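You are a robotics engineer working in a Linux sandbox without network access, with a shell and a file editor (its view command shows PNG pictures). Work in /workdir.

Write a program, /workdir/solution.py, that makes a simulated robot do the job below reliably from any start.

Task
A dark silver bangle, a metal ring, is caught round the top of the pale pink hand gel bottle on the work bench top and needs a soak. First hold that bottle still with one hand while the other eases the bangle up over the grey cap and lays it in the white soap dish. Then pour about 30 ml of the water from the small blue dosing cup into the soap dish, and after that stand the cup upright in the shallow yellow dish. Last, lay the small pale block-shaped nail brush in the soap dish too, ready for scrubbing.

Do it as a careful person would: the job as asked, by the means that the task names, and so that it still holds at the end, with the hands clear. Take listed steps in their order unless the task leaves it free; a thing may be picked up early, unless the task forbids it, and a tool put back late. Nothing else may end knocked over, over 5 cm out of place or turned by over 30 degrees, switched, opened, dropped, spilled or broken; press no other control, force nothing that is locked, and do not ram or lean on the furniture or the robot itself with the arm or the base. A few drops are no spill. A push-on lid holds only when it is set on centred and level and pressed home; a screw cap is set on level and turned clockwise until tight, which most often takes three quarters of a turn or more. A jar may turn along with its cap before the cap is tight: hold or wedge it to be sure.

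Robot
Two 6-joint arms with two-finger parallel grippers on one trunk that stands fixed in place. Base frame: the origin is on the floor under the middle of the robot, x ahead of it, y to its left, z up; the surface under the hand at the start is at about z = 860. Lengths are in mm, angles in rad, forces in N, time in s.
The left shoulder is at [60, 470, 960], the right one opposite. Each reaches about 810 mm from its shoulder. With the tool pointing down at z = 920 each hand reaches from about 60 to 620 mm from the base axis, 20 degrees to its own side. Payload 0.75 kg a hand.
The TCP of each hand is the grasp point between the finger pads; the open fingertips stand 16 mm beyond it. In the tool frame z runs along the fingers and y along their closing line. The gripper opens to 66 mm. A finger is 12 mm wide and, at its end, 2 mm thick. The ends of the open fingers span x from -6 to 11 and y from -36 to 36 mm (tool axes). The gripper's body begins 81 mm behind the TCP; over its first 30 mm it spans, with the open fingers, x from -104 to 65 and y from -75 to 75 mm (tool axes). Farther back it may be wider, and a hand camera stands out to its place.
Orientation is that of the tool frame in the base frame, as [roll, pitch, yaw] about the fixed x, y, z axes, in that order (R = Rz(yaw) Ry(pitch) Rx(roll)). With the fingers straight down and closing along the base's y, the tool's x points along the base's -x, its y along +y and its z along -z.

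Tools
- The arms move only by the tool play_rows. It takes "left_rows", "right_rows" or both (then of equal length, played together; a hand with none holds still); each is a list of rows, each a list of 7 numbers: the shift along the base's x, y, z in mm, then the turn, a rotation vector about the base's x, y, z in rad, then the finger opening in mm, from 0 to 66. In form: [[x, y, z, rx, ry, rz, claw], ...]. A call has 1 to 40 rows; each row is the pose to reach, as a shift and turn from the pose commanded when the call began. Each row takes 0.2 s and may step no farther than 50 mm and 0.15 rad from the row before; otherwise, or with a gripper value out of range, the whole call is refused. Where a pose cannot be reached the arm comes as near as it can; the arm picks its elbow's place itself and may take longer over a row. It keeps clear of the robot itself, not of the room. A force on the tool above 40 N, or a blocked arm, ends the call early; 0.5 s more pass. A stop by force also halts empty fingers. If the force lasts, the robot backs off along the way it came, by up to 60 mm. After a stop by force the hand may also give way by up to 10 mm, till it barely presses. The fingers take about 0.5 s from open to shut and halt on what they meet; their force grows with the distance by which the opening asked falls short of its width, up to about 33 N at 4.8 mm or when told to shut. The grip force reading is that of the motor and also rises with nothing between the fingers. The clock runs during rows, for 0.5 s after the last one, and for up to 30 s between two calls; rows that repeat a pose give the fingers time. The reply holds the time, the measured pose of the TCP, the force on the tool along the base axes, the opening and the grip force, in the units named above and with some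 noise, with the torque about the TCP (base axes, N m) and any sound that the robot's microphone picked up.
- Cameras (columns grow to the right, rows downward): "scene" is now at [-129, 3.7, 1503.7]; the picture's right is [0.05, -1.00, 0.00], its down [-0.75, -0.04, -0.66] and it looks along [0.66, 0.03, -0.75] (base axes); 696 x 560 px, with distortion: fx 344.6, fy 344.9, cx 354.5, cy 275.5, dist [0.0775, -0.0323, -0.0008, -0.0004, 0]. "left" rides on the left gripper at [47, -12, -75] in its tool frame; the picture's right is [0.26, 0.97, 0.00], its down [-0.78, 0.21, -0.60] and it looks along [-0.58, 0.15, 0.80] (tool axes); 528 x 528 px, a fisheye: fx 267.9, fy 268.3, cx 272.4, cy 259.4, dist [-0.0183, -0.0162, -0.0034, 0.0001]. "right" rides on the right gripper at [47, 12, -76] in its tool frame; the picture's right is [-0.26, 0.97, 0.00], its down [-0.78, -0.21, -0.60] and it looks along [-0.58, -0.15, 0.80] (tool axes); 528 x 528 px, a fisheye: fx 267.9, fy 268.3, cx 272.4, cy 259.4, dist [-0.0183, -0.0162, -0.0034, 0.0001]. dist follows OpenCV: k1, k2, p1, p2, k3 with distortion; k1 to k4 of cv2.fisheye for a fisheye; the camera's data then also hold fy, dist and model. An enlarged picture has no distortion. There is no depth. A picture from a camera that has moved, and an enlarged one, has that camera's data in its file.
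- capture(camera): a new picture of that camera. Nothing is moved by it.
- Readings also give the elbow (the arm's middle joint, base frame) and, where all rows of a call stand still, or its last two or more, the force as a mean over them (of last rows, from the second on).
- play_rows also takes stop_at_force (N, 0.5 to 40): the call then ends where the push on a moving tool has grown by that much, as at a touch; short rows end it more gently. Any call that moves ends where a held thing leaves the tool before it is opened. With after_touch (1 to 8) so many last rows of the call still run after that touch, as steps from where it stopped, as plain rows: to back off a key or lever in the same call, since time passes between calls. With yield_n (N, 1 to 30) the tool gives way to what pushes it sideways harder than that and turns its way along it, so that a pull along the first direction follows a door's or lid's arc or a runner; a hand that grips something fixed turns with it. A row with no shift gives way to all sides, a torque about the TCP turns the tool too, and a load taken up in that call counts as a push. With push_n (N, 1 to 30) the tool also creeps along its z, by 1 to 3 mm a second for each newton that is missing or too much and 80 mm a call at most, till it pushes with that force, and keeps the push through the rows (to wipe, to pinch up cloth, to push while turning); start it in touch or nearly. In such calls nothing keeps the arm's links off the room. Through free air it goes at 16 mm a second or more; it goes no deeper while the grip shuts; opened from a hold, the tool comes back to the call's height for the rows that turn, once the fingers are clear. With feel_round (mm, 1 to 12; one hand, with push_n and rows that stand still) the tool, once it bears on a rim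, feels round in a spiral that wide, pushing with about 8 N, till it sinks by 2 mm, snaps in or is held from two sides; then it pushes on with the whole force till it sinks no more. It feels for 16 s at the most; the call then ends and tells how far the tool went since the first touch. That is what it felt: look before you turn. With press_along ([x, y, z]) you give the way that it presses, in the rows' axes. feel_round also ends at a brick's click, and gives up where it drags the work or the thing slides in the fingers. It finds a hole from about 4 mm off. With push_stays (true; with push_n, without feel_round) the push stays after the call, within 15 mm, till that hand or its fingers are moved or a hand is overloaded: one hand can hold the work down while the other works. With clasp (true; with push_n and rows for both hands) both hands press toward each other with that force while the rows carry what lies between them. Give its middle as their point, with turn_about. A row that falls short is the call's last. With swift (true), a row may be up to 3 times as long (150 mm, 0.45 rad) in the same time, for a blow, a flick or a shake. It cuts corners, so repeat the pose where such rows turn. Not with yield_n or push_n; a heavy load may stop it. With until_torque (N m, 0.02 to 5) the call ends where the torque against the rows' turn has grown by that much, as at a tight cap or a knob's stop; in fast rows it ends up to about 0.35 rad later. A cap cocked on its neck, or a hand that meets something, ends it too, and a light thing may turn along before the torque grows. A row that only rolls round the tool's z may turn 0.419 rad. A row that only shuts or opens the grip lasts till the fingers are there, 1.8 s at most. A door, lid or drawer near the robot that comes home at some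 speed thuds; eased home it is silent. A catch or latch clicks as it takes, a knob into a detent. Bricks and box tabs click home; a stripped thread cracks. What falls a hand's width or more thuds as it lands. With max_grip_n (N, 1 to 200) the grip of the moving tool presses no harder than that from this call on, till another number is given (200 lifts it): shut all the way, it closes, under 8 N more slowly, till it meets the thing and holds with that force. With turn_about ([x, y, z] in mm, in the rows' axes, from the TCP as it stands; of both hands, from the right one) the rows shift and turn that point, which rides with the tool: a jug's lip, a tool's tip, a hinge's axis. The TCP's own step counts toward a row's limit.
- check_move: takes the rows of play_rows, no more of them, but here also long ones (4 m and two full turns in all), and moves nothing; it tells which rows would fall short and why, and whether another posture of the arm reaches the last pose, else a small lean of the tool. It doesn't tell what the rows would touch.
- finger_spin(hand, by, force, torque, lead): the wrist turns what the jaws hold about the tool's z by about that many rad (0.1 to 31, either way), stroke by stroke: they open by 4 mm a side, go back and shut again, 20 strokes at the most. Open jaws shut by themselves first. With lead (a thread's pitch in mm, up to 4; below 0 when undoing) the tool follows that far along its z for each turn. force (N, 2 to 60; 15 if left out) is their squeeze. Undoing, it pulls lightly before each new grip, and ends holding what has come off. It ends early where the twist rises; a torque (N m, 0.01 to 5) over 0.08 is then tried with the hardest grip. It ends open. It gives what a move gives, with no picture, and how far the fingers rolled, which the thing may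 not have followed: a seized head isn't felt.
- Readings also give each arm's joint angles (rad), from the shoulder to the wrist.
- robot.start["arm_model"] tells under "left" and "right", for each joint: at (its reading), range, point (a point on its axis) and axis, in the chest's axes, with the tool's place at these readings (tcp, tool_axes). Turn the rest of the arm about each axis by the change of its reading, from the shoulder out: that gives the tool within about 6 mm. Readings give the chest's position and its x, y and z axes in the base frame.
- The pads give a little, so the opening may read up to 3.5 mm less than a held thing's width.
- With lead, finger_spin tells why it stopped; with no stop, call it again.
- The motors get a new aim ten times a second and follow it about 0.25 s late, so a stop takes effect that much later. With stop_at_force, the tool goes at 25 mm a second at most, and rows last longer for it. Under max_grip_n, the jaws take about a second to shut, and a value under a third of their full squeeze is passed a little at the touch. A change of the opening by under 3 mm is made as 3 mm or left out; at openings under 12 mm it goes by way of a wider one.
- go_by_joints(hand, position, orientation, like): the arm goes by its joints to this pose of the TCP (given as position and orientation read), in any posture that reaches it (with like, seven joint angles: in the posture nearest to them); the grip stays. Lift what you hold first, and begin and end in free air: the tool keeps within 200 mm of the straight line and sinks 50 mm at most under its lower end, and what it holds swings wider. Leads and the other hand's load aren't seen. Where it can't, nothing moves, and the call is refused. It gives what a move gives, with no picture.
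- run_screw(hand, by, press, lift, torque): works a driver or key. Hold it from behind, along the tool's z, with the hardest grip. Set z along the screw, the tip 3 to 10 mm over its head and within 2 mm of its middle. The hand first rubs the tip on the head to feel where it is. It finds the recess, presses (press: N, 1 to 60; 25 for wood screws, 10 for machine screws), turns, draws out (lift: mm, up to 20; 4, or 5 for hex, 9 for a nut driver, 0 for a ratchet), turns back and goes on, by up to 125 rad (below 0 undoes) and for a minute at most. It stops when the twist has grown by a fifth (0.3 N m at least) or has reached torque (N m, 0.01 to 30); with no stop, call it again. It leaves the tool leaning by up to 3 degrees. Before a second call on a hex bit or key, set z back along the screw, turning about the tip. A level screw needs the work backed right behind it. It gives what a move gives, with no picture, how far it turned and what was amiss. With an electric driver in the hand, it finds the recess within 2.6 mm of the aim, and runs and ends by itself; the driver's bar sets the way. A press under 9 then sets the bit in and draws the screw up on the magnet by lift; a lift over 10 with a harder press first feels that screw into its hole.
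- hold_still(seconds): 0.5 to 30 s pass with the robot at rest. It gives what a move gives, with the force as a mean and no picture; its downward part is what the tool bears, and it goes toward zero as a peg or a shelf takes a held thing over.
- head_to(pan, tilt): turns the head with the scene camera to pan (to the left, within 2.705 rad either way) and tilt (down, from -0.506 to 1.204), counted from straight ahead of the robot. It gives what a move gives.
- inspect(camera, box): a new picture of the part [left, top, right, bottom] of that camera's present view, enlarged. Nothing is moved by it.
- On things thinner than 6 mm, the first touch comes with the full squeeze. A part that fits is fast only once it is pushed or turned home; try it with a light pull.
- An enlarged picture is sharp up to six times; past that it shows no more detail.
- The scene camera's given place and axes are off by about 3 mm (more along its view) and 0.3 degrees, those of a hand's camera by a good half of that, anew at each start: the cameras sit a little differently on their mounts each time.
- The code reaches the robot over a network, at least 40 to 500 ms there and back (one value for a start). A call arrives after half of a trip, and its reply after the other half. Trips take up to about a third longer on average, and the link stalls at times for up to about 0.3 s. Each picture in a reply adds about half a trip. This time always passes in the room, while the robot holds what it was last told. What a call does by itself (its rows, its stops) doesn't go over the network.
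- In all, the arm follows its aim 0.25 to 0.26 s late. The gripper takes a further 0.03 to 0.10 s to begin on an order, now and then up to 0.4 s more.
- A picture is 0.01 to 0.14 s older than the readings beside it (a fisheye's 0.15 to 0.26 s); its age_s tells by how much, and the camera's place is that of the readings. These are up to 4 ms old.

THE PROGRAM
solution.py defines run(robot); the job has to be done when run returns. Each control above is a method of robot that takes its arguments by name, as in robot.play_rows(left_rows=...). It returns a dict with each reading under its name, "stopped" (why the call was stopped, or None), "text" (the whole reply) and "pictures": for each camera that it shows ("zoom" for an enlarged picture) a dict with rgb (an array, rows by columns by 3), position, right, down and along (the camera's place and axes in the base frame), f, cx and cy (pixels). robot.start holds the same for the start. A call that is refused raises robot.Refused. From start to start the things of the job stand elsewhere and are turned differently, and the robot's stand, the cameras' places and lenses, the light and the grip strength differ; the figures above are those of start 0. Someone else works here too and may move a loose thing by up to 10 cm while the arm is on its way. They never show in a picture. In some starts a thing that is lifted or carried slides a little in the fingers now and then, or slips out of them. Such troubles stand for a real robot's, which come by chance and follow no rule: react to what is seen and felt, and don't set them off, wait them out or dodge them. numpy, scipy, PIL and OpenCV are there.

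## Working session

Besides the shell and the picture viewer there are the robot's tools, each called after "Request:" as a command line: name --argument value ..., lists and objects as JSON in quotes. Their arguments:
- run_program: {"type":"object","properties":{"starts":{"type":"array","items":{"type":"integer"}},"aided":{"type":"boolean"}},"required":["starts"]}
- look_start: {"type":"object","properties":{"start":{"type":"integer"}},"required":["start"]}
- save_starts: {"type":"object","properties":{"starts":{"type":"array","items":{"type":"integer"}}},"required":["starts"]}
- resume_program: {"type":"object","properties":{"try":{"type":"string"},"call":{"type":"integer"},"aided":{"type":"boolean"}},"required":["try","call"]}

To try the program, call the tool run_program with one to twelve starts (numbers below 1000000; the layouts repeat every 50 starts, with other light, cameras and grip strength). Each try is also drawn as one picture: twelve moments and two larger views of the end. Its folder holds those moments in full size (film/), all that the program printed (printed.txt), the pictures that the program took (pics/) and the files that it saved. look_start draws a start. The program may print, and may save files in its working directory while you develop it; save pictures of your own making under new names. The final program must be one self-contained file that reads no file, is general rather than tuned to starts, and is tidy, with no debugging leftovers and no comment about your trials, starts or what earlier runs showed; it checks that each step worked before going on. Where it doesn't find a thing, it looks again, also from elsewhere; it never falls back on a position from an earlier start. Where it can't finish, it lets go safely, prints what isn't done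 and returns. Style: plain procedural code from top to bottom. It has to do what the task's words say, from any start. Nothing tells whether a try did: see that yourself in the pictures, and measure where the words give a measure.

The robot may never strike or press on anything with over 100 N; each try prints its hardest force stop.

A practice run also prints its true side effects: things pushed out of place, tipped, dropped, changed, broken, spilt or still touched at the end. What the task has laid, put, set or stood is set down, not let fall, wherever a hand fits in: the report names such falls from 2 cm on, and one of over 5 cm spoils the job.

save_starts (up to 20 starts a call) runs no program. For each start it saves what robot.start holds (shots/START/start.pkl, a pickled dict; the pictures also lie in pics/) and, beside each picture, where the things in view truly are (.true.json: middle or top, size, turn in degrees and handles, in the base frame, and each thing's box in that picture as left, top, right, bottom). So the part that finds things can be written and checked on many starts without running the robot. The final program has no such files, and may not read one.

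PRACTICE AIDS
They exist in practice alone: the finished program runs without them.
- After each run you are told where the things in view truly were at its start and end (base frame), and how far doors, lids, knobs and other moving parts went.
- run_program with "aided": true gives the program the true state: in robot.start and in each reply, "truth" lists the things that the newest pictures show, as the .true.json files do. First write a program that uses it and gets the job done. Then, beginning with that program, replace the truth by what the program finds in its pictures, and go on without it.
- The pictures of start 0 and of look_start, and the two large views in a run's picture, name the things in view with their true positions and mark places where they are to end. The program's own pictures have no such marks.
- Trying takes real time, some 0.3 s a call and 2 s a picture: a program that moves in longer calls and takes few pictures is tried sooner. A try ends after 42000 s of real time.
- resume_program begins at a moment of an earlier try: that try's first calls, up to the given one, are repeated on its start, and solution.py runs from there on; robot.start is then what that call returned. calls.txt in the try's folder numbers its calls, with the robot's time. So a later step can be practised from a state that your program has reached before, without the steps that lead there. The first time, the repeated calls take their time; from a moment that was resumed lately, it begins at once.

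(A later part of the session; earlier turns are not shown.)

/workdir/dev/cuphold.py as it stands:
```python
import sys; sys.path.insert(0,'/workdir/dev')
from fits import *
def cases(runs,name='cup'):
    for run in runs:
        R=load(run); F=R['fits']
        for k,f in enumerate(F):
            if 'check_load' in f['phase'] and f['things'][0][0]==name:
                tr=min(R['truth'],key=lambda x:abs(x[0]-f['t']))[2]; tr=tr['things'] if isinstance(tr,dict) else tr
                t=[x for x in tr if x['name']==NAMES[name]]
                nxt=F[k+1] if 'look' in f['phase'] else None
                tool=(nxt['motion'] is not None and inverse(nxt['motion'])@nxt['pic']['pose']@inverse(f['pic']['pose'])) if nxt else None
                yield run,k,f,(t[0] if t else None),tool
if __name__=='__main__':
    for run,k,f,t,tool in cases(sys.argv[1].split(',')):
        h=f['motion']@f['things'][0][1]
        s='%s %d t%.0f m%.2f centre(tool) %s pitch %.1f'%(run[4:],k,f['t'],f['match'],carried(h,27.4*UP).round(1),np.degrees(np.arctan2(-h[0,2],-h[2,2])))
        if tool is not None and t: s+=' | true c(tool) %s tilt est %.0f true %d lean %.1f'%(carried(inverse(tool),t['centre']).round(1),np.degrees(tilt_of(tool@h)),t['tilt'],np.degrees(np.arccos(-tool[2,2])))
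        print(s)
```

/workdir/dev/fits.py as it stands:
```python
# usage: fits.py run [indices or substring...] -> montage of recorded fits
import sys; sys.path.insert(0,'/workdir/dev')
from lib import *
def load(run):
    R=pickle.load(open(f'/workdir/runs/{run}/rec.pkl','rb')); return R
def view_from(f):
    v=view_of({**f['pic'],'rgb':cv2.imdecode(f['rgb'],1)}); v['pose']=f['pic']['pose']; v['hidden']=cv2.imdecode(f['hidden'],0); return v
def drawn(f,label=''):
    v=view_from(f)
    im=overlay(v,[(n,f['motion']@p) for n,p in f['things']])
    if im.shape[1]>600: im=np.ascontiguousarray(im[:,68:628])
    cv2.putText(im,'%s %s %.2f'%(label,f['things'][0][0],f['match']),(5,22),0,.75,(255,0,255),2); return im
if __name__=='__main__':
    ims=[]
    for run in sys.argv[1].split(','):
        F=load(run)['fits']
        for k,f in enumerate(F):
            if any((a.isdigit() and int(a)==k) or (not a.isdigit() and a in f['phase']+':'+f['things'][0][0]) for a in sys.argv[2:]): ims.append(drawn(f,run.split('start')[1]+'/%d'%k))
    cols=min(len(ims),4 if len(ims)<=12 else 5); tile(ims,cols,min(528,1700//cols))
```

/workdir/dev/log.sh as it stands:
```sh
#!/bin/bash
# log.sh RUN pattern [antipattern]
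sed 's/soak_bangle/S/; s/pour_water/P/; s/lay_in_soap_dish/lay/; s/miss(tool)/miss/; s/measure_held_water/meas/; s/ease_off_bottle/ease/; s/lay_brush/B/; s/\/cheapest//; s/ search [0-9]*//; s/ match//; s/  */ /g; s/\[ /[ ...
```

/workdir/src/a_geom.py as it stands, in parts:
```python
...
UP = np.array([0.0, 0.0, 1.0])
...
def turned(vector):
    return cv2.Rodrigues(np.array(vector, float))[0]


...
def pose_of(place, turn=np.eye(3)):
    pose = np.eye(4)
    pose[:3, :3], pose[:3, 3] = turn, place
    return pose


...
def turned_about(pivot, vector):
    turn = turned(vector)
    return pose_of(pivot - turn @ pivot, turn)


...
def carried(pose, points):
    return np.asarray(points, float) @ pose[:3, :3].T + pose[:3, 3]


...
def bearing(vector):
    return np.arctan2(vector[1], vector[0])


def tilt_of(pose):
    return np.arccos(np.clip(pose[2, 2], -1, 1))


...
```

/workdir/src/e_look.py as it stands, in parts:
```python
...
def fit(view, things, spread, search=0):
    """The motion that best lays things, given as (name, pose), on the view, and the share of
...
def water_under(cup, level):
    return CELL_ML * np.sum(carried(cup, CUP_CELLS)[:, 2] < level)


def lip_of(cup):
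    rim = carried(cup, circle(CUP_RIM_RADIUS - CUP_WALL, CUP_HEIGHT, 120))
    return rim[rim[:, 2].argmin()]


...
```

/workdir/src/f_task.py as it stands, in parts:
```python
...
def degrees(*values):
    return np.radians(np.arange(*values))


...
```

View /workdir/view/a.png

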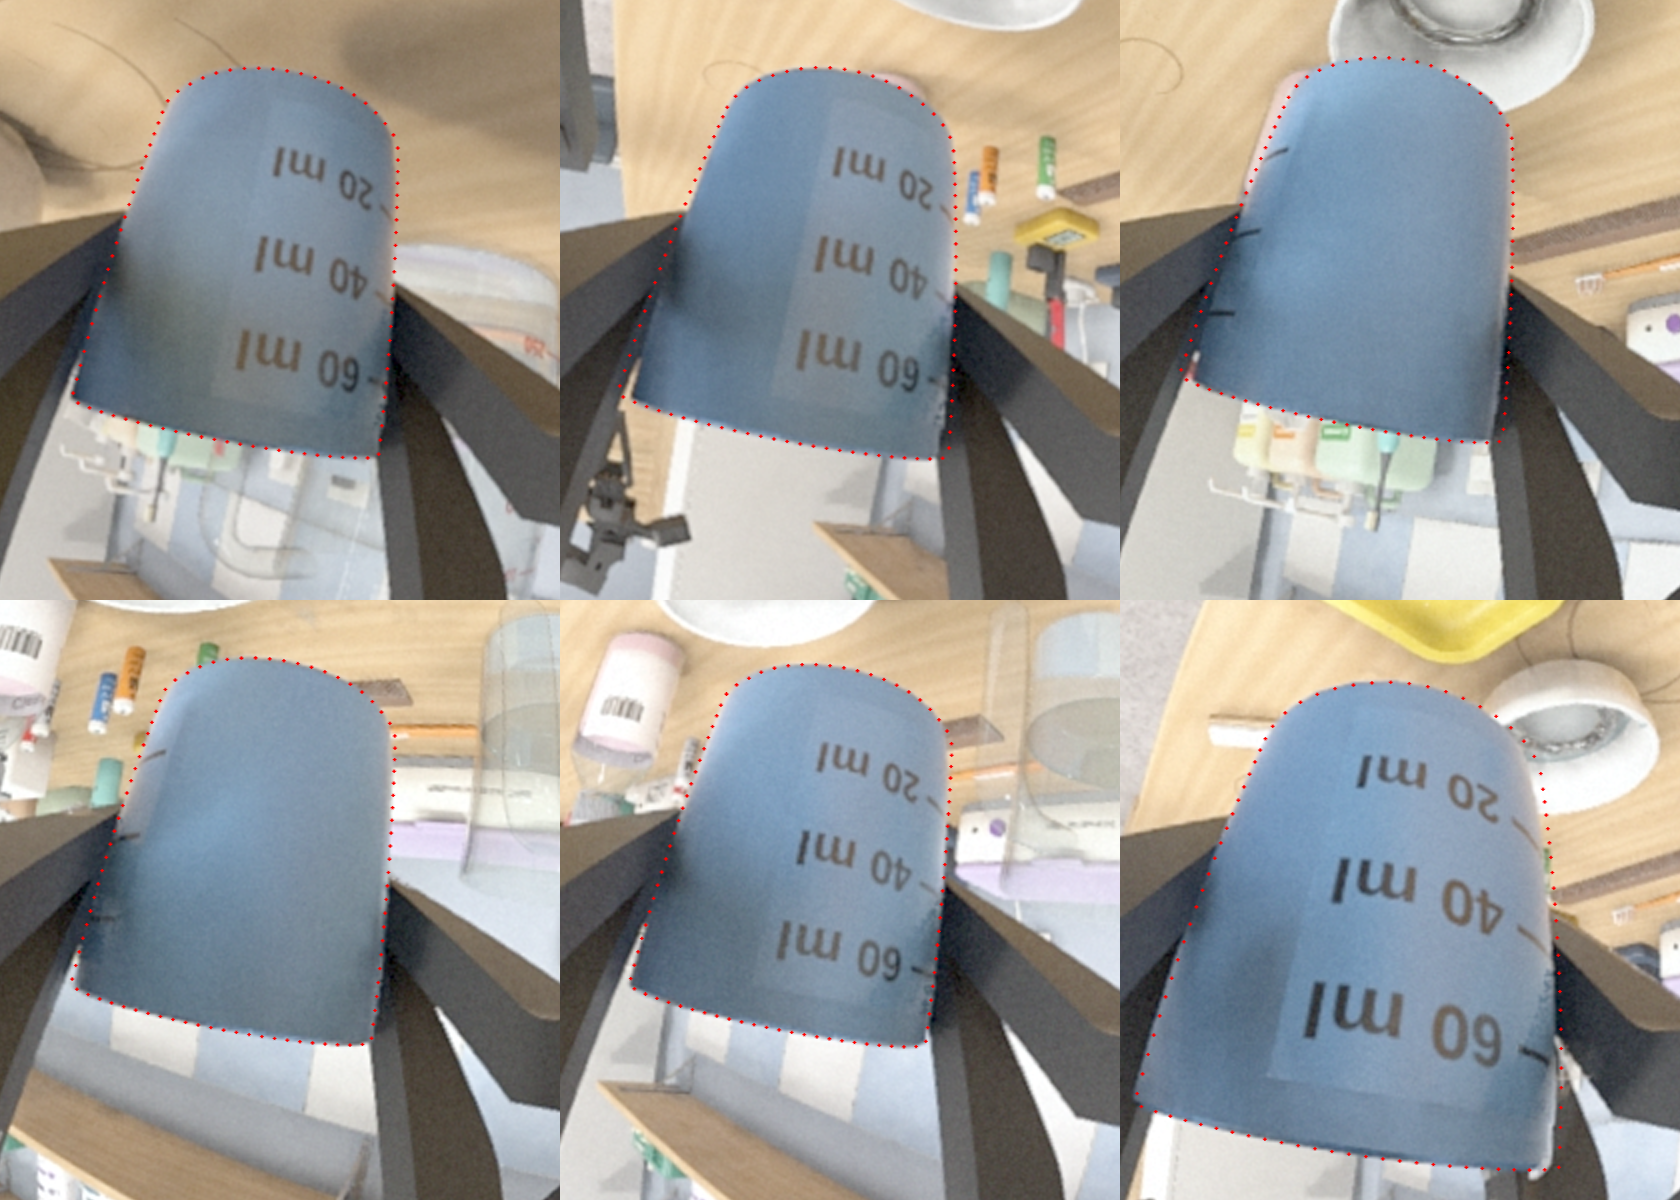

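```bash
cd /workdir && cat > dev/t9.py <<'E'
import sys; sys.path.insert(0,'/workdir/dev')
from cuphold import *
for run,k,f,t,tool in cases('010_start0,010_start1,010_start2,010_start13'.split(',')):
    v=view_from(f); v['hidden'][:]=0; v['black'][:]=False
    h0=f['motion']@f['things'][0][1]; c=carried(h0,27.4*UP); p0=np.arctan2(-h0[0,2],-h0[2,2]); s=''
    for p in (35,45,55):
        g=turned_about(c,[0,np.radians(p)-p0,0])@h0
        m,q=fit(v,[('cup',g)],[4,1.5,4,0.15,0.25,0.08],0); h=m@g
        s+=' | %.1f m%.2f'%(np.degrees(np.arctan2(-h[0,2],-h[2,2])),q)
    print(run[4:],k,'old %.1f'%np.degrees(p0),s,carried(h,27.4*UP).round(1),('tilt est %.0f true %d'%(np.degrees(tilt_of(tool@h)),t['tilt']) if tool is not None else ''))
E
python dev/t9.py
```

```text
start0 33 old 51.2  | 34.5 m0.43 | 41.5 m0.66 | 50.7 m0.79 [ 8.  -0.1  6.3] 
start0 34 old 42.0  | 43.0 m0.60 | 42.1 m0.68 | 50.6 m0.81 [8.  0.  6.3] tilt est 3 true 3
start0 36 old 42.2  | 42.5 m0.62 | 42.5 m0.64 | 50.9 m0.77 [8.  0.  6.5] tilt est 1 true 2
start0 39 old 42.0  | 42.8 m0.60 | 42.8 m0.60 | 50.6 m0.79 [8.1 0.1 6.2] tilt est 8 true 7
start0 41 old 42.6  | 42.7 m0.59 | 42.9 m0.58 | 50.6 m0.76 [ 8.1 -0.1  6.3] tilt est 10 true 7
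start1 37 old 53.5  | 35.8 m0.43 | 41.9 m0.55 | 53.0 m0.78 [ 8.  -0.   9.2] 
start1 38 old 53.1  | 35.6 m0.47 | 42.6 m0.70 | 52.8 m0.84 [ 8.  -0.   9.1] tilt est 2 true 2
start1 40 old 53.5  | 35.6 m0.46 | 41.7 m0.62 | 53.0 m0.79 [ 8.  -0.   9.2] tilt est 0 true 5
start1 43 old 49.8  | 36.2 m0.43 | 46.1 m0.73 | 49.3 m0.83 [9.5 0.3 5.9] tilt est 5 true 9
start1 45 old 47.3  | 46.4 m0.72 | 46.4 m0.71 | 48.9 m0.80 [9.5 0.2 5.6] tilt est 4 true 8
start1 48 old 46.3  | 46.1 m0.70 | 46.1 m0.71 | 49.4 m0.82 [9.5 0.3 5.9] tilt est 2 true 2
start1 50 old 45.7  | 46.0 m0.69 | 46.0 m0.69 | 49.3 m0.81 [9.6 0.3 5.8] tilt est 2 true 1
start1 53 old 38.9  | 42.2 m0.73 | 42.2 m0.74 | 45.7 m0.74 [10.8  0.3 -1.1] tilt est 1 true 4
start1 55 old 41.4  | 42.5 m0.73 | 42.7 m0.75 | 45.7 m0.72 [10.8  0.1 -0.9] tilt est 2 true 4
start1 64 old 44.4  | 36.1 m0.54 | 44.8 m0.81 | 44.9 m0.82 [ 9.8  0.1 -7.4] tilt est 3 true 3
start1 66 old 44.8  | 35.6 m0.57 | 44.5 m0.83 | 44.8 m0.82 [ 9.8  0.1 -7.4] tilt est 3 true 3
start1 69 old 41.4  | 34.6 m0.60 | 40.9 m0.81 | 40.9 m0.81 [ 10.2   0.3 -12. ] tilt est 4 true 5
start1 71 old 41.2  | 34.6 m0.58 | 40.9 m0.77 | 40.9 m0.78 [ 10.2   0.3 -12. ] tilt est 3 true 5
start1 74 old 36.1  | 36.7 m0.82 | 36.5 m0.84 | 37.0 m0.83 [  8.9   0.4 -15.9] tilt est 4 true 4
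start1 76 old 30.4  | 30.9 m0.70 | 30.9 m0.71 | 30.9 m0.71 [  8.4   0.4 -20.5] tilt est 10 true 11
start2 35 old 49.8  | 35.2 m0.41 | 42.7 m0.60 | 51.0 m0.75 [7.2 0.1 9.7] 
start2 36 old 49.8  | 35.3 m0.46 | 42.0 m0.66 | 51.0 m0.77 [7.2 0.2 9.7] tilt est 3 true 1
start2 38 old 50.0  | 34.4 m0.44 | 42.7 m0.64 | 50.6 m0.70 [ 7.2 -0.1  9.4] tilt est 1 true 2
start2 41 old 50.1  | 35.1 m0.50 | 43.1 m0.68 | 50.5 m0.84 [ 7.4 -0.2  9.3] tilt est 1 true 4
start2 43 old 49.9  | 35.1 m0.46 | 42.6 m0.68 | 50.7 m0.80 [ 7.4 -0.1  9.4] tilt est 1 true 3
start2 46 old 49.7  | 35.2 m0.51 | 43.2 m0.73 | 51.0 m0.84 [ 7.4 -0.2  9.6] tilt est 1 true 3
start2 48 old 50.6  | 35.4 m0.46 | 43.4 m0.68 | 50.8 m0.83 [ 7.5 -0.1  9.4] tilt est 1 true 3
start2 51 old 49.7  | 35.6 m0.49 | 42.9 m0.69 | 51.1 m0.82 [ 7.5 -0.   9.6] tilt est 2 true 3
start2 53 old 50.4  | 35.3 m0.46 | 42.4 m0.69 | 51.0 m0.81 [ 7.5 -0.1  9.5] tilt est 0 true 3
start2 62 old 49.8  | 35.2 m0.45 | 43.2 m0.61 | 51.2 m0.77 [7.5 0.2 9.5] tilt est 3 true 0
start2 64 old 50.5  | 34.4 m0.46 | 42.9 m0.59 | 51.3 m0.75 [7.6 0.3 9.6] tilt est 2 true 1
start13 33 old 43.6  | 43.9 m0.62 | 43.6 m0.60 | 52.7 m0.77 [8.9 0.2 6.9] 
start13 34 old 43.4  | 43.8 m0.65 | 43.9 m0.65 | 52.9 m0.85 [8.8 0.2 7. ] tilt est 13 true 11
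start13 36 old 42.3  | 42.6 m0.62 | 42.7 m0.62 | 53.2 m0.80 [8.9 0.2 7.2] tilt est 12 true 8
start13 45 old 42.0  | 41.9 m0.60 | 42.0 m0.59 | 53.6 m0.85 [ 8.8 -0.   6.3] tilt est 12 true 10
start13 47 old 54.9  | 40.9 m0.59 | 41.1 m0.58 | 53.8 m0.79 [8.8 0.  6.4] tilt est 13 true 9
start13 50 old 53.9  | 42.0 m0.66 | 42.0 m0.66 | 53.8 m0.81 [ 8.9 -0.   6.4] tilt est 2 true 6
start13 52 old 53.8  | 41.7 m0.61 | 41.4 m0.58 | 53.7 m0.74 [ 9.  -0.   6.3] tilt est 2 true 5
start13 55 old 53.3  | 42.1 m0.61 | 42.0 m0.62 | 53.8 m0.82 [9.  0.1 6.4] tilt est 3 true 2
start13 57 old 53.4  | 41.8 m0.60 | 42.0 m0.55 | 53.6 m0.78 [9.  0.1 6.3] tilt est 1 true 3
start13 60 old 53.5  | 42.1 m0.61 | 42.1 m0.60 | 53.7 m0.83 [9.1 0.  6.3] tilt est 2 true 2
start13 62 old 53.5  | 41.6 m0.61 | 41.6 m0.59 | 53.7 m0.79 [9.1 0.1 6.3] tilt est 1 true 3
start13 69 old 54.5  | 41.0 m0.61 | 41.4 m0.58 | 53.8 m0.76 [9.2 0.1 6.5] tilt est 5 true 7
start13 71 old 54.1  | 41.7 m0.55 | 41.7 m0.56 | 54.1 m0.72 [9.2 0.  6.4] tilt est 1 true 3
```

```bash
cd /workdir && python dev/fits.py 010_start0,010_start1,010_start2,010_start13 check_load:brush && python - <<'E'
import sys; sys.path.insert(0,'/workdir/dev')
from cuphold import *
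for run,k,f,t,tool in cases('010_start0,010_start1,010_start2,010_start13'.split(','),'brush'):
    v=view_from(f)
    h0=f['motion']@f['things'][0][1]; c=carried(h0,6.5*UP); pit=lambda h:np.degrees(np.arctan2(-h[0,2],-h[2,2])); s=''
    for p in (-10,0,10):
        g=turned_about(c,[0,np.radians(p),0])@h0
        m,q=fit(v,[('brush',g)],[4,1.5,4,0.15,0.25,0.08],0); h=m@g
        s+=' | %.1f m%.2f'%(pit(h),q)
    print(run[4:],k,'old %.1f'%pit(h0),s,carried(h0,6.5*UP).round(1),('tilt est %.0f true %d'%(np.degrees(tilt_of(tool@h0)),t['tilt']) if tool is not None and t else ''))
E
```

```text
start0 59 old -2.4  | -2.4 m0.96 | -2.4 m0.96 | -2.4 m0.96 [ 4.  -0.1 11.6] 
start0 60 old -2.2  | -2.2 m0.98 | -2.3 m0.98 | -2.2 m0.98 [ 4.   0.  11.5] tilt est 18 true 14
start0 62 old -8.5  | -8.8 m0.89 | -8.6 m0.90 | -8.5 m0.90 [ 3.7 -0.2  9.7] tilt est 20 true 15
start0 64 old 0.4  | 0.4 m0.81 | 0.4 m0.81 | 0.3 m0.81 [ 4.2 -0.4 12.8] tilt est 19 true 13
start1 94 old -3.5  | -3.5 m0.97 | -3.5 m0.97 | -3.5 m0.97 [ 0.8 -0.2 12.4] 
start1 95 old 1.9  | 1.8 m0.94 | 1.8 m0.94 | 1.9 m0.94 [ 1.3 -0.2 16.9] tilt est 30 true 30
start1 97 old 1.3  | 1.3 m0.87 | 1.3 m0.87 | 1.3 m0.87 [ 1.2 -0.2 16.8] tilt est 30 true 32
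start2 82 old -11.4  | -11.4 m0.96 | -11.4 m0.96 | -11.4 m0.96 [ 5.5 -0.1 12.1] 
start2 83 old -12.4  | -12.6 m0.95 | -12.4 m0.95 | -12.4 m0.95 [ 5.5 -0.1 12.2] tilt est 29 true 29
start2 85 old -13.7  | -13.9 m0.85 | -13.9 m0.84 | -13.8 m0.84 [ 5.3 -0.4 12.5] tilt est 29 true 29
start13 86 old -3.5  | -3.5 m0.90 | -3.5 m0.90 | -3.5 m0.90 [ 5.1 -0.3 12.4] 
start13 87 old 0.5  | -4.8 m0.87 | 0.6 m0.85 | 0.7 m0.84 [ 6.5 -0.3  9.3] tilt est 22 true 21
start13 89 old -1.0  | -1.2 m0.74 | 0.8 m0.71 | 0.2 m0.74 [ 5.  -2.  13.3] tilt est 23 true 7
start13 91 old -5.6  | -5.5 m0.80 | -5.5 m0.80 | -5.5 m0.80 [ 4.9 -0.4 12.8] tilt est 10 true 5
```

View /workdir/view/a.png

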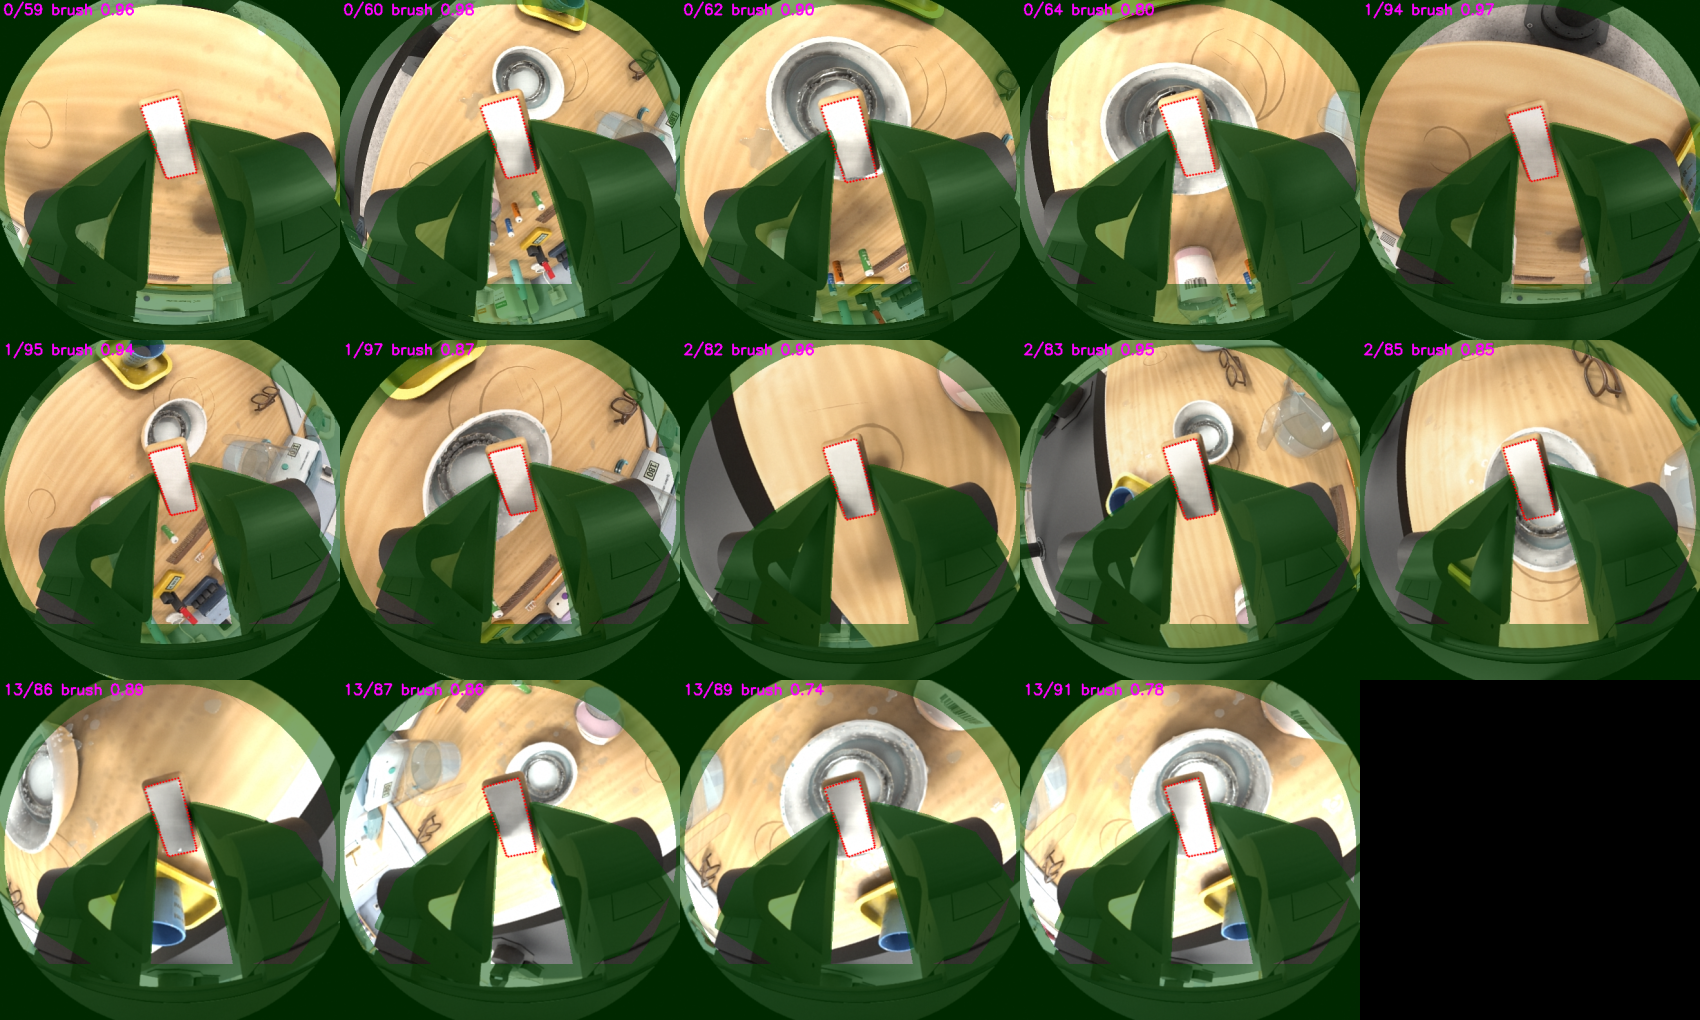

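```bash
cd /workdir && head -c 600 runs/010_start0/calls.txt; echo; python - <<'E'
import sys,re; sys.path.insert(0,'/workdir/dev')
from fits import *
def cap(t):
    c=pose_of([0,0,0],turned([0,np.radians(t),0])); return water_under(c,lip_of(c)[2])
print([(t,round(cap(t),1)) for t in range(40,92,4)])
for s in (0,1,2,13):
    run=f'010_start{s}'; R=load(run); T={}
    for t,c,tr in R['truth']:
        tr=tr['things'] if isinstance(tr,dict) else tr
        x=[x for x in tr if x['name']=='dosing cup']
        if x: T[c]=(t,x[0]['tilt'],x[0]['centre'])
    last=None
    for l in open(f'runs/{run}/log.txt'):
        m=re.match(r' *([\d.]+) #(\d+) (.*)',l)
        if not m: continue
        c=int(m[2])
        if m[3].startswith('WATER'): print('   => ',m[3][:11])
        elif m[3].startswith('move pour_water/pour l') and c!=last and c in T and T[c][1]>20: print('%s t%.1f(%.1f) %d cap %.1f;'%(s,T[c][0],T[c][0]-T.get(c-1,(0,))[0],T[c][1],cap(T[c][1])),end=' '); last=c
E
```

```text
1 1.3 s head_to
2 4.7 s play_rows
3 8.5 s play_rows
4 8.8 s capture
5 9.3 s inspect
6 10.4 s inspect
7 11.1 s inspect
8 11.6 s inspect
9 12.4 s inspect
10 13.3 s inspect
11 17.6 s play_rows
12 17.9 s capture
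13 21.5 s play_rows
14 21.8 s capture
15 23.6 s play_rows
16 25.8 s play_rows
17 27.3 s play_rows
18 31.2 s play_rows
19 35.4 s play_rows
20 35.7 s capture
21 38.5 s play_rows
22 38.8 s capture
23 40.9 s play_rows
24 41.2 s capture
25 43.2 s play_rows
26 44.7 s play_rows
27 47.6 s play_rows
28 47.9 s capture
29 50.1 s play_rows
30 53.3 s play_rows
31 53.6 s capture
32 56.5 s play_rows
33 5
[(40, np.float64(45.0)), (44, np.float64(40.7)), (48, np.float64(35.9)), (52, np.float64(30.6)), (56, np.float64(25.2)), (60, np.float64(20.1)), (64, np.float64(15.4)), (68, np.float64(11.3)), (72, np.float64(7.6)), (76, np.float64(4.5)), (80, np.float64(2.0)), (84, np.float64(0.3)), (88, np.float64(0.0))]
   =>  WATER 44.4 
0 t119.6(3.6) 36 cap 48.9; 0 t124.8(5.2) 54 cap 27.9; 0 t131.4(6.6) 69 cap 10.3;    =>  WATER 14.3 
   =>  WATER 44.4 
1 t124.2(3.3) 31 cap 53.5; 1 t127.9(3.7) 47 cap 37.2; 1 t133.7(5.8) 63 cap 16.5;    =>  WATER 21.2 
1 t166.1(4.8) 50 cap 33.3; 1 t171.7(5.6) 64 cap 15.4;    =>  WATER 20.5 
1 t202.2(5.0) 51 cap 32.0; 1 t207.8(5.6) 65 cap 14.3;    =>  WATER 20.1 
1 t239.9(5.4) 50 cap 33.3; 1 t245.9(6.0) 65 cap 14.3;    =>  WATER 17.3 
1 t288.3(5.2) 50 cap 33.3; 1 t293.5(5.2) 62 cap 17.7;    =>  WATER 17.3 
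1 t325.8(5.6) 50 cap 33.3; 1 t331.1(5.3) 61 cap 18.8;    =>  WATER 16.5 
   =>  WATER 44.5 
2 t105.3(3.0) 31 cap 53.5; 2 t108.9(3.6) 47 cap 37.2; 2 t114.5(5.6) 63 cap 16.5;    =>  WATER 22.0 
2 t144.8(4.5) 51 cap 32.0; 2 t150.0(5.2) 64 cap 15.4;    =>  WATER 18.4 
2 t181.0(4.8) 53 cap 29.2; 2 t185.8(4.8) 64 cap 15.4;    =>  WATER 18.1 
2 t216.2(4.6) 53 cap 29.2; 2 t221.0(4.8) 64 cap 15.4;    =>  WATER 16.9 
   =>  WATER 44.2 
13 t112.7(3.5) 33 cap 51.7; 13 t116.9(4.2) 51 cap 32.0;    =>  WATER 33.7 
13 t155.9(3.7) 44 cap 40.7; 13 t162.4(6.5) 65 cap 14.3;    =>  WATER 18.9 
13 t193.2(4.5) 51 cap 32.0; 13 t198.1(4.9) 63 cap 16.5;    =>  WATER 17.5 
13 t227.2(4.5) 52 cap 30.6; 13 t231.9(4.7) 64 cap 15.4;    =>  WATER 16.9 
13 t262.3(4.5) 56 cap 25.2; 13 t266.8(4.5) 66 cap 13.3;    =>  WATER 15.2 
```

```bash
cd /workdir && python dev/mock.py 14 | grep -vE 'rise|bangle' | cut -c1-170; python dev/mock.py 40 | grep -E 'brush|body' | cut -c1-170;  python - <<'E'
import sys; sys.path.insert(0,'/workdir/dev')
from lib import *
L=pickle.load(open('/workdir/dev/layouts.pkl','rb'))
for i in (14,40,31,8,21,28,6):
    P=L[i][0]; print(i,{n:(p[:2,3].round().astype(int).tolist(),int(np.degrees(bearing(p[:,0])))) for n,p in P.items() if n!='bangle'})
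E
```

```text
   pour_water/take_cup                                          l cost 0.4 az -23 lean 50 at [471.  93.  38.] q [ 50.  24. 103. -74.  21.  92.]
   pour_water/take_cup/reach/approach/lookout                   l cost 1.5 az -23 lean 50 at [432. 109.  73.] q [ 53.  15. 110. -69.  24.  88.]
   pour_water/pour/pouring                                      l cost 0.0 az -43 lean 50 at [413. -53. 102.] q [ 60.  30.  80. -31.  25. 127.]
   pour_water/pour/approach/lookout                             l cost 0.9 az -43 lean 50 at [413. -53. 102.] q [ 60.  30.  80. -31.  25.  40.]
   pour_water/pour/pouring                                      l cost 0.0 az -43 lean 50 at [413. -53. 102.] q [ 60.  30.  80. -31.  25. 127.]
   stand_cup                                                    l cost 0.2 az -50 lean 50 at [412. 280.  76.] q [  16.   -4.  135.   81.   26. -104.]
   stand_cup/approach/lookout                                   l cost 0.6 az -50 lean 50 at [439. 248.  76.] q [  20.    2.  128.   80.   23. -100.]
   lay_brush/take_brush/handier                                 l cost 2580.8 az -50 lean 12 at [535. -77.  22.] q [ 49.  63.  23.   0.  82. -91.]
   lay_brush/take_brush/handier                                 r cost 16.3 az 24 lean 21 at [537. -77.  22.] q [-41.  46.  56.   7.  59.  -3.]
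   lay_brush/take_brush/reach/approach/lookout                  r cost 15.9 az 24 lean 21 at [526. -82.  55.] q [-42.  41.  58.   7.  62.  -3.]
   lay_brush/lay_in_soap_dish/laying                            r cost 1.2 az 36 lean 16 at [423. -21.  41.] q [-53.  38.  65.   5.  62. -18.]
   lay_brush/lay_in_soap_dish/approach/lookout                  r cost 0.5 az 36 lean 16 at [423. -21.  81.] q [-53.  36.  60.   5.  68. -18.]
   lay_brush/lay_in_soap_dish/laying                            r cost 1.0 az 36 lean 16 at [423. -21.  41.] q [-53.  38.  65.   5.  62. -18.]
      bend 17 pour_water/measure_held_water/travel 
      -dq -14 pour_water/measure_held_water/travel 
      clutter 65 pour_water/take_cup 
      body 1 lay_brush/take_brush/reach/approach 
      -cost -16 lay_brush/take_brush/reach/approach/lookout 
      -offaxis -50 stand_cup/approach/look 
      -cuptilt -21 pour_water/measure_held_water/travel
   lay_brush/take_brush/handier                                 l cost 1451.9 az -6 lean 41 at [ 524. -118.   19.] q [  60.   67.   23.  -36.   67. -100.]
   lay_brush/take_brush/handier                                 r cost 16.1 az -23 lean 12 at [ 538. -116.   21.] q [-40.  53.  40.  10.  82. -33.]
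   lay_brush/take_brush/reach/approach/lookout                  r cost 14.5 az -23 lean 12 at [ 531. -113.   56.] q [-41.  51.  36.  10.  87. -32.]
   lay_brush/lay_in_soap_dish/rise                              r cost 1.5 az -23 lean 12 at [ 452. -174.  200.] q [-41.  24.  58.  10.  93. -32.]
   lay_brush/lay_in_soap_dish/laying                            r cost 1.9 az 35 lean 16 at [442. -18.  42.] q [-51.  41.  58.   5.  65. -48.]
   lay_brush/lay_in_soap_dish/approach/lookout                  r cost 0.7 az 35 lean 16 at [442. -18.  82.] q [-51.  40.  53.   5.  72. -47.]
   lay_brush/lay_in_soap_dish/laying                            r cost 1.7 az 35 lean 16 at [442. -18.  42.] q [-51.  41.  58.   5.  65. -48.]
   lay_brush/survey/park/rise                                   r cost 0.6 az 35 lean 16 at [392. -72. 200.] q [-52.  22.  61.   5.  82. -47.]
40 t 176 bangle drop 14 tilt 30 brush drop 5 tilt 14 
      body 1 lay_brush/take_brush 
      ends 15 lay_brush/take_brush/reach 
      -cost -14 lay_brush/take_brush/reach/approach/lookout 
14 {'bottle': ([490, -150], 89), 'cup': ([471, 93], 109), 'soap dish': ([424, -21], -105), 'yellow dish': ([439, 248], -17), 'brush': ([540, -77], -140)}
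40 {'bottle': ([490, -200], 89), 'cup': ([502, 172], -58), 'soap dish': ([442, -16], -89), 'yellow dish': ([334, 130], 119), 'brush': ([537, -118], -172)}
31 {'bottle': ([440, -100], 89), 'cup': ([431, 318], 177), 'soap dish': ([440, 70], 89), 'yellow dish': ([297, 187], 39), 'brush': ([366, 68], 92)}
8 {'bottle': ([490, -100], 89), 'cup': ([519, 335], -68), 'soap dish': ([529, 8], -9), 'yellow dish': ([398, 213], -82), 'brush': ([420, -123], 36)}
21 {'bottle': ([490, -150], 89), 'cup': ([457, 255], 36), 'soap dish': ([435, -14], 165), 'yellow dish': ([406, 120], 2), 'brush': ([429, -170], 87)}
28 {'bottle': ([440, -100], 89), 'cup': ([397, 232], 92), 'soap dish': ([488, 7], -4), 'yellow dish': ([291, 278], -155), 'brush': ([305, -84], -10)}
6 {'bottle': ([440, -200], 89), 'cup': ([457, 193], -58), 'soap dish': ([509, -83], -1), 'yellow dish': ([315, 93], -53), 'brush': ([274, -38], 59)}
```

```bash
cd /workdir && dev/log.sh 010_start1 'B/' 'survey/|plan.*rise|plan.*lookout' | tail -18; dev/log.sh 010_start0 'THINGS|survey' 'xx' | awk '{print $1,$2,$3,$5,$6,$7}' | tr '\n' ';' | cut -c1-1800
```

```text
384.7 #172 FIT 93 B/take_brush/look brush 0.98 d [-3.6 1.8 -2.9] rot [-0.5 -0.9 -0. ]
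386.5 #173 move B/take_brush/settle r to [354.3 -127.9 53.2] miss [0.3 1.2 0.4] 0.3deg w 43.0 F [-9.1 -11.4 0.5]
388.5 #174 move B/take_brush r to [354.3 -127.9 18.2] miss [1.9 0.4 -0.5] 0.1deg w 43.0 F [2.3 2. 5.7]
390.7 #175 CLAW B/take_brush/take/grip r 0.0 15 -> 23.2 grip 11.8
392.4 #176 move B/take_brush r to [352. -128.4 47.1] miss [-1.6 1.3 -2.3] 0.4deg w 23.2 F [1.2 -1.4 -9.2]
392.4 #177 FIT 94 B/take_brush/check_load brush 0.97 d [-0.6 0.1 1.8] rot [0.4 -3.4 0. ]
394.9 #178 move B/lay/rise r to [352.9 -126.5 200. ] miss [-2.1 0.7 2.3] 0.1deg w 23.2 F [-11.5 -14.2 -7.5]
394.9 #178 plan B/lay/laying r cost 4.7 az 63 lean 32
399.0 #179 move B/lay/travel r to [448.8 -67.6 200. ] miss [-0.7 -1.8 3.6] 1.7deg w 23.2 F [-1.8 -0.9 4.6]
399.0 #180 FIT 95 B/lay/look/check_load brush 0.94 d [0.5 -0.1 4.4] rot [1. 5.3 0.3]
399.0 #180 FIT 96 B/lay/look soap dish 0.96 d [1.5 0.3 2.6] rot [-2.6 -4.2 -1.8]
402.9 #181 move B/lay r to [495.3 9.4 80.3] miss [2.2 -2. 3. ] 0.4deg w 23.2 F [-6.2 -6.6 0.5]
402.9 #182 FIT 97 B/lay/look/check_load brush 0.87 d [-0.1 0. -0.1] rot [-1.2 -0.6 0.2]
402.9 #182 FIT 98 B/lay/look soap dish 0.85 d [4.3 -1.2 -3.3] rot [1.1 -4.6 -1.4]
402.9 #182 plan B/lay/laying r cost 2.4 az 63 lean 32
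406.0 #183 move B/lay r to [494.7 11.2 43.9] miss [-1. -0.8 -2.3] 0.2deg w 23.2 F [7.2 5.8 8.1]
407.6 #184 CLAW B/lay/release r 32.2 None -> 31.9 grip 0.1
409.3 #185 move B/lay/release r to [483.1 -14.1 87.9] miss [-0.1 0.6 0.8] 0.4deg w 32.0 F [15. 15.9 -2.4]
4.7 #2 move l to [300.;8.5 #3 move r to [300.;8.5 #5 FIT S/survey/find/seen_from_head bottle 0.80;8.5 #6 FIT S/survey/find/seen_from_head soap dish;8.5 #7 FIT S/survey/find/seen_on_bottle bangle 0.68;8.5 #8 FIT S/survey/find/seen_from_head cup 0.83;8.5 #9 FIT S/survey/find/seen_from_head yellow dish;8.5 #10 FIT S/survey/find/seen_from_head brush 0.96;8.5 #10 THINGS [441, -150, 0],;66.5 #38 plan l cost 0.0;68.4 #39 move l to [357.9;74.2 #40 move l to [300.;74.2 #40 plan r cost 0.0;76.2 #41 move r to [426.3;80.8 #42 move r to [300.;80.8 #43 FIT S/survey/find/seen_from_head bottle 0.66;80.8 #44 FIT S/survey/find/seen_from_head bottle 0.80;80.8 #44 FIT S/survey/find/seen_from_head soap dish;80.8 #45 FIT S/survey/find/seen_on_bottle bangle 0.12;80.8 #46 FIT S/survey/find/seen_in_soap_dish bangle 0.55;80.8 #46 FIT S/survey/find/seen_from_head cup 0.76;80.8 #46 FIT S/survey/find/seen_from_head yellow dish;80.8 #46 FIT S/survey/find/seen_from_head brush 0.98;80.8 #46 THINGS [443, -148, 0],;80.8 #47 FIT P/survey/find/seen_from_head bottle 0.67;80.8 #48 FIT P/survey/find/seen_from_head bottle 0.80;80.8 #48 FIT P/survey/find/seen_from_head soap dish;80.8 #48 FIT P/survey/find/seen_from_head cup 0.76;80.8 #48 FIT P/survey/find/seen_from_head yellow dish;80.8 #48 FIT P/survey/find/seen_from_head brush 0.98;80.8 #48 THINGS [443, -148, 0],;164.5 #82 plan l cost 0.0;166.5 #83 move l to [324.7;170.9 #84 move l to [300.;170.9 #85 FIT stand_cup/survey/find/seen_from_head bottle 0.65;170.9 #86 FIT stand_cup/survey/find/seen_from_head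 bottle 0.80;170.9 #86 FIT stand_cup/survey/find/seen_from_head soap dish;170.9 #86 FIT stand_cup/survey/find/seen_from_head cup 0.78;170.9 #87 FIT stand_cup/survey/find/seen_from_head cup 0.71;170.9 #87 FIT stand_cup/survey/find/seen_from_head yellow dish;170.
```

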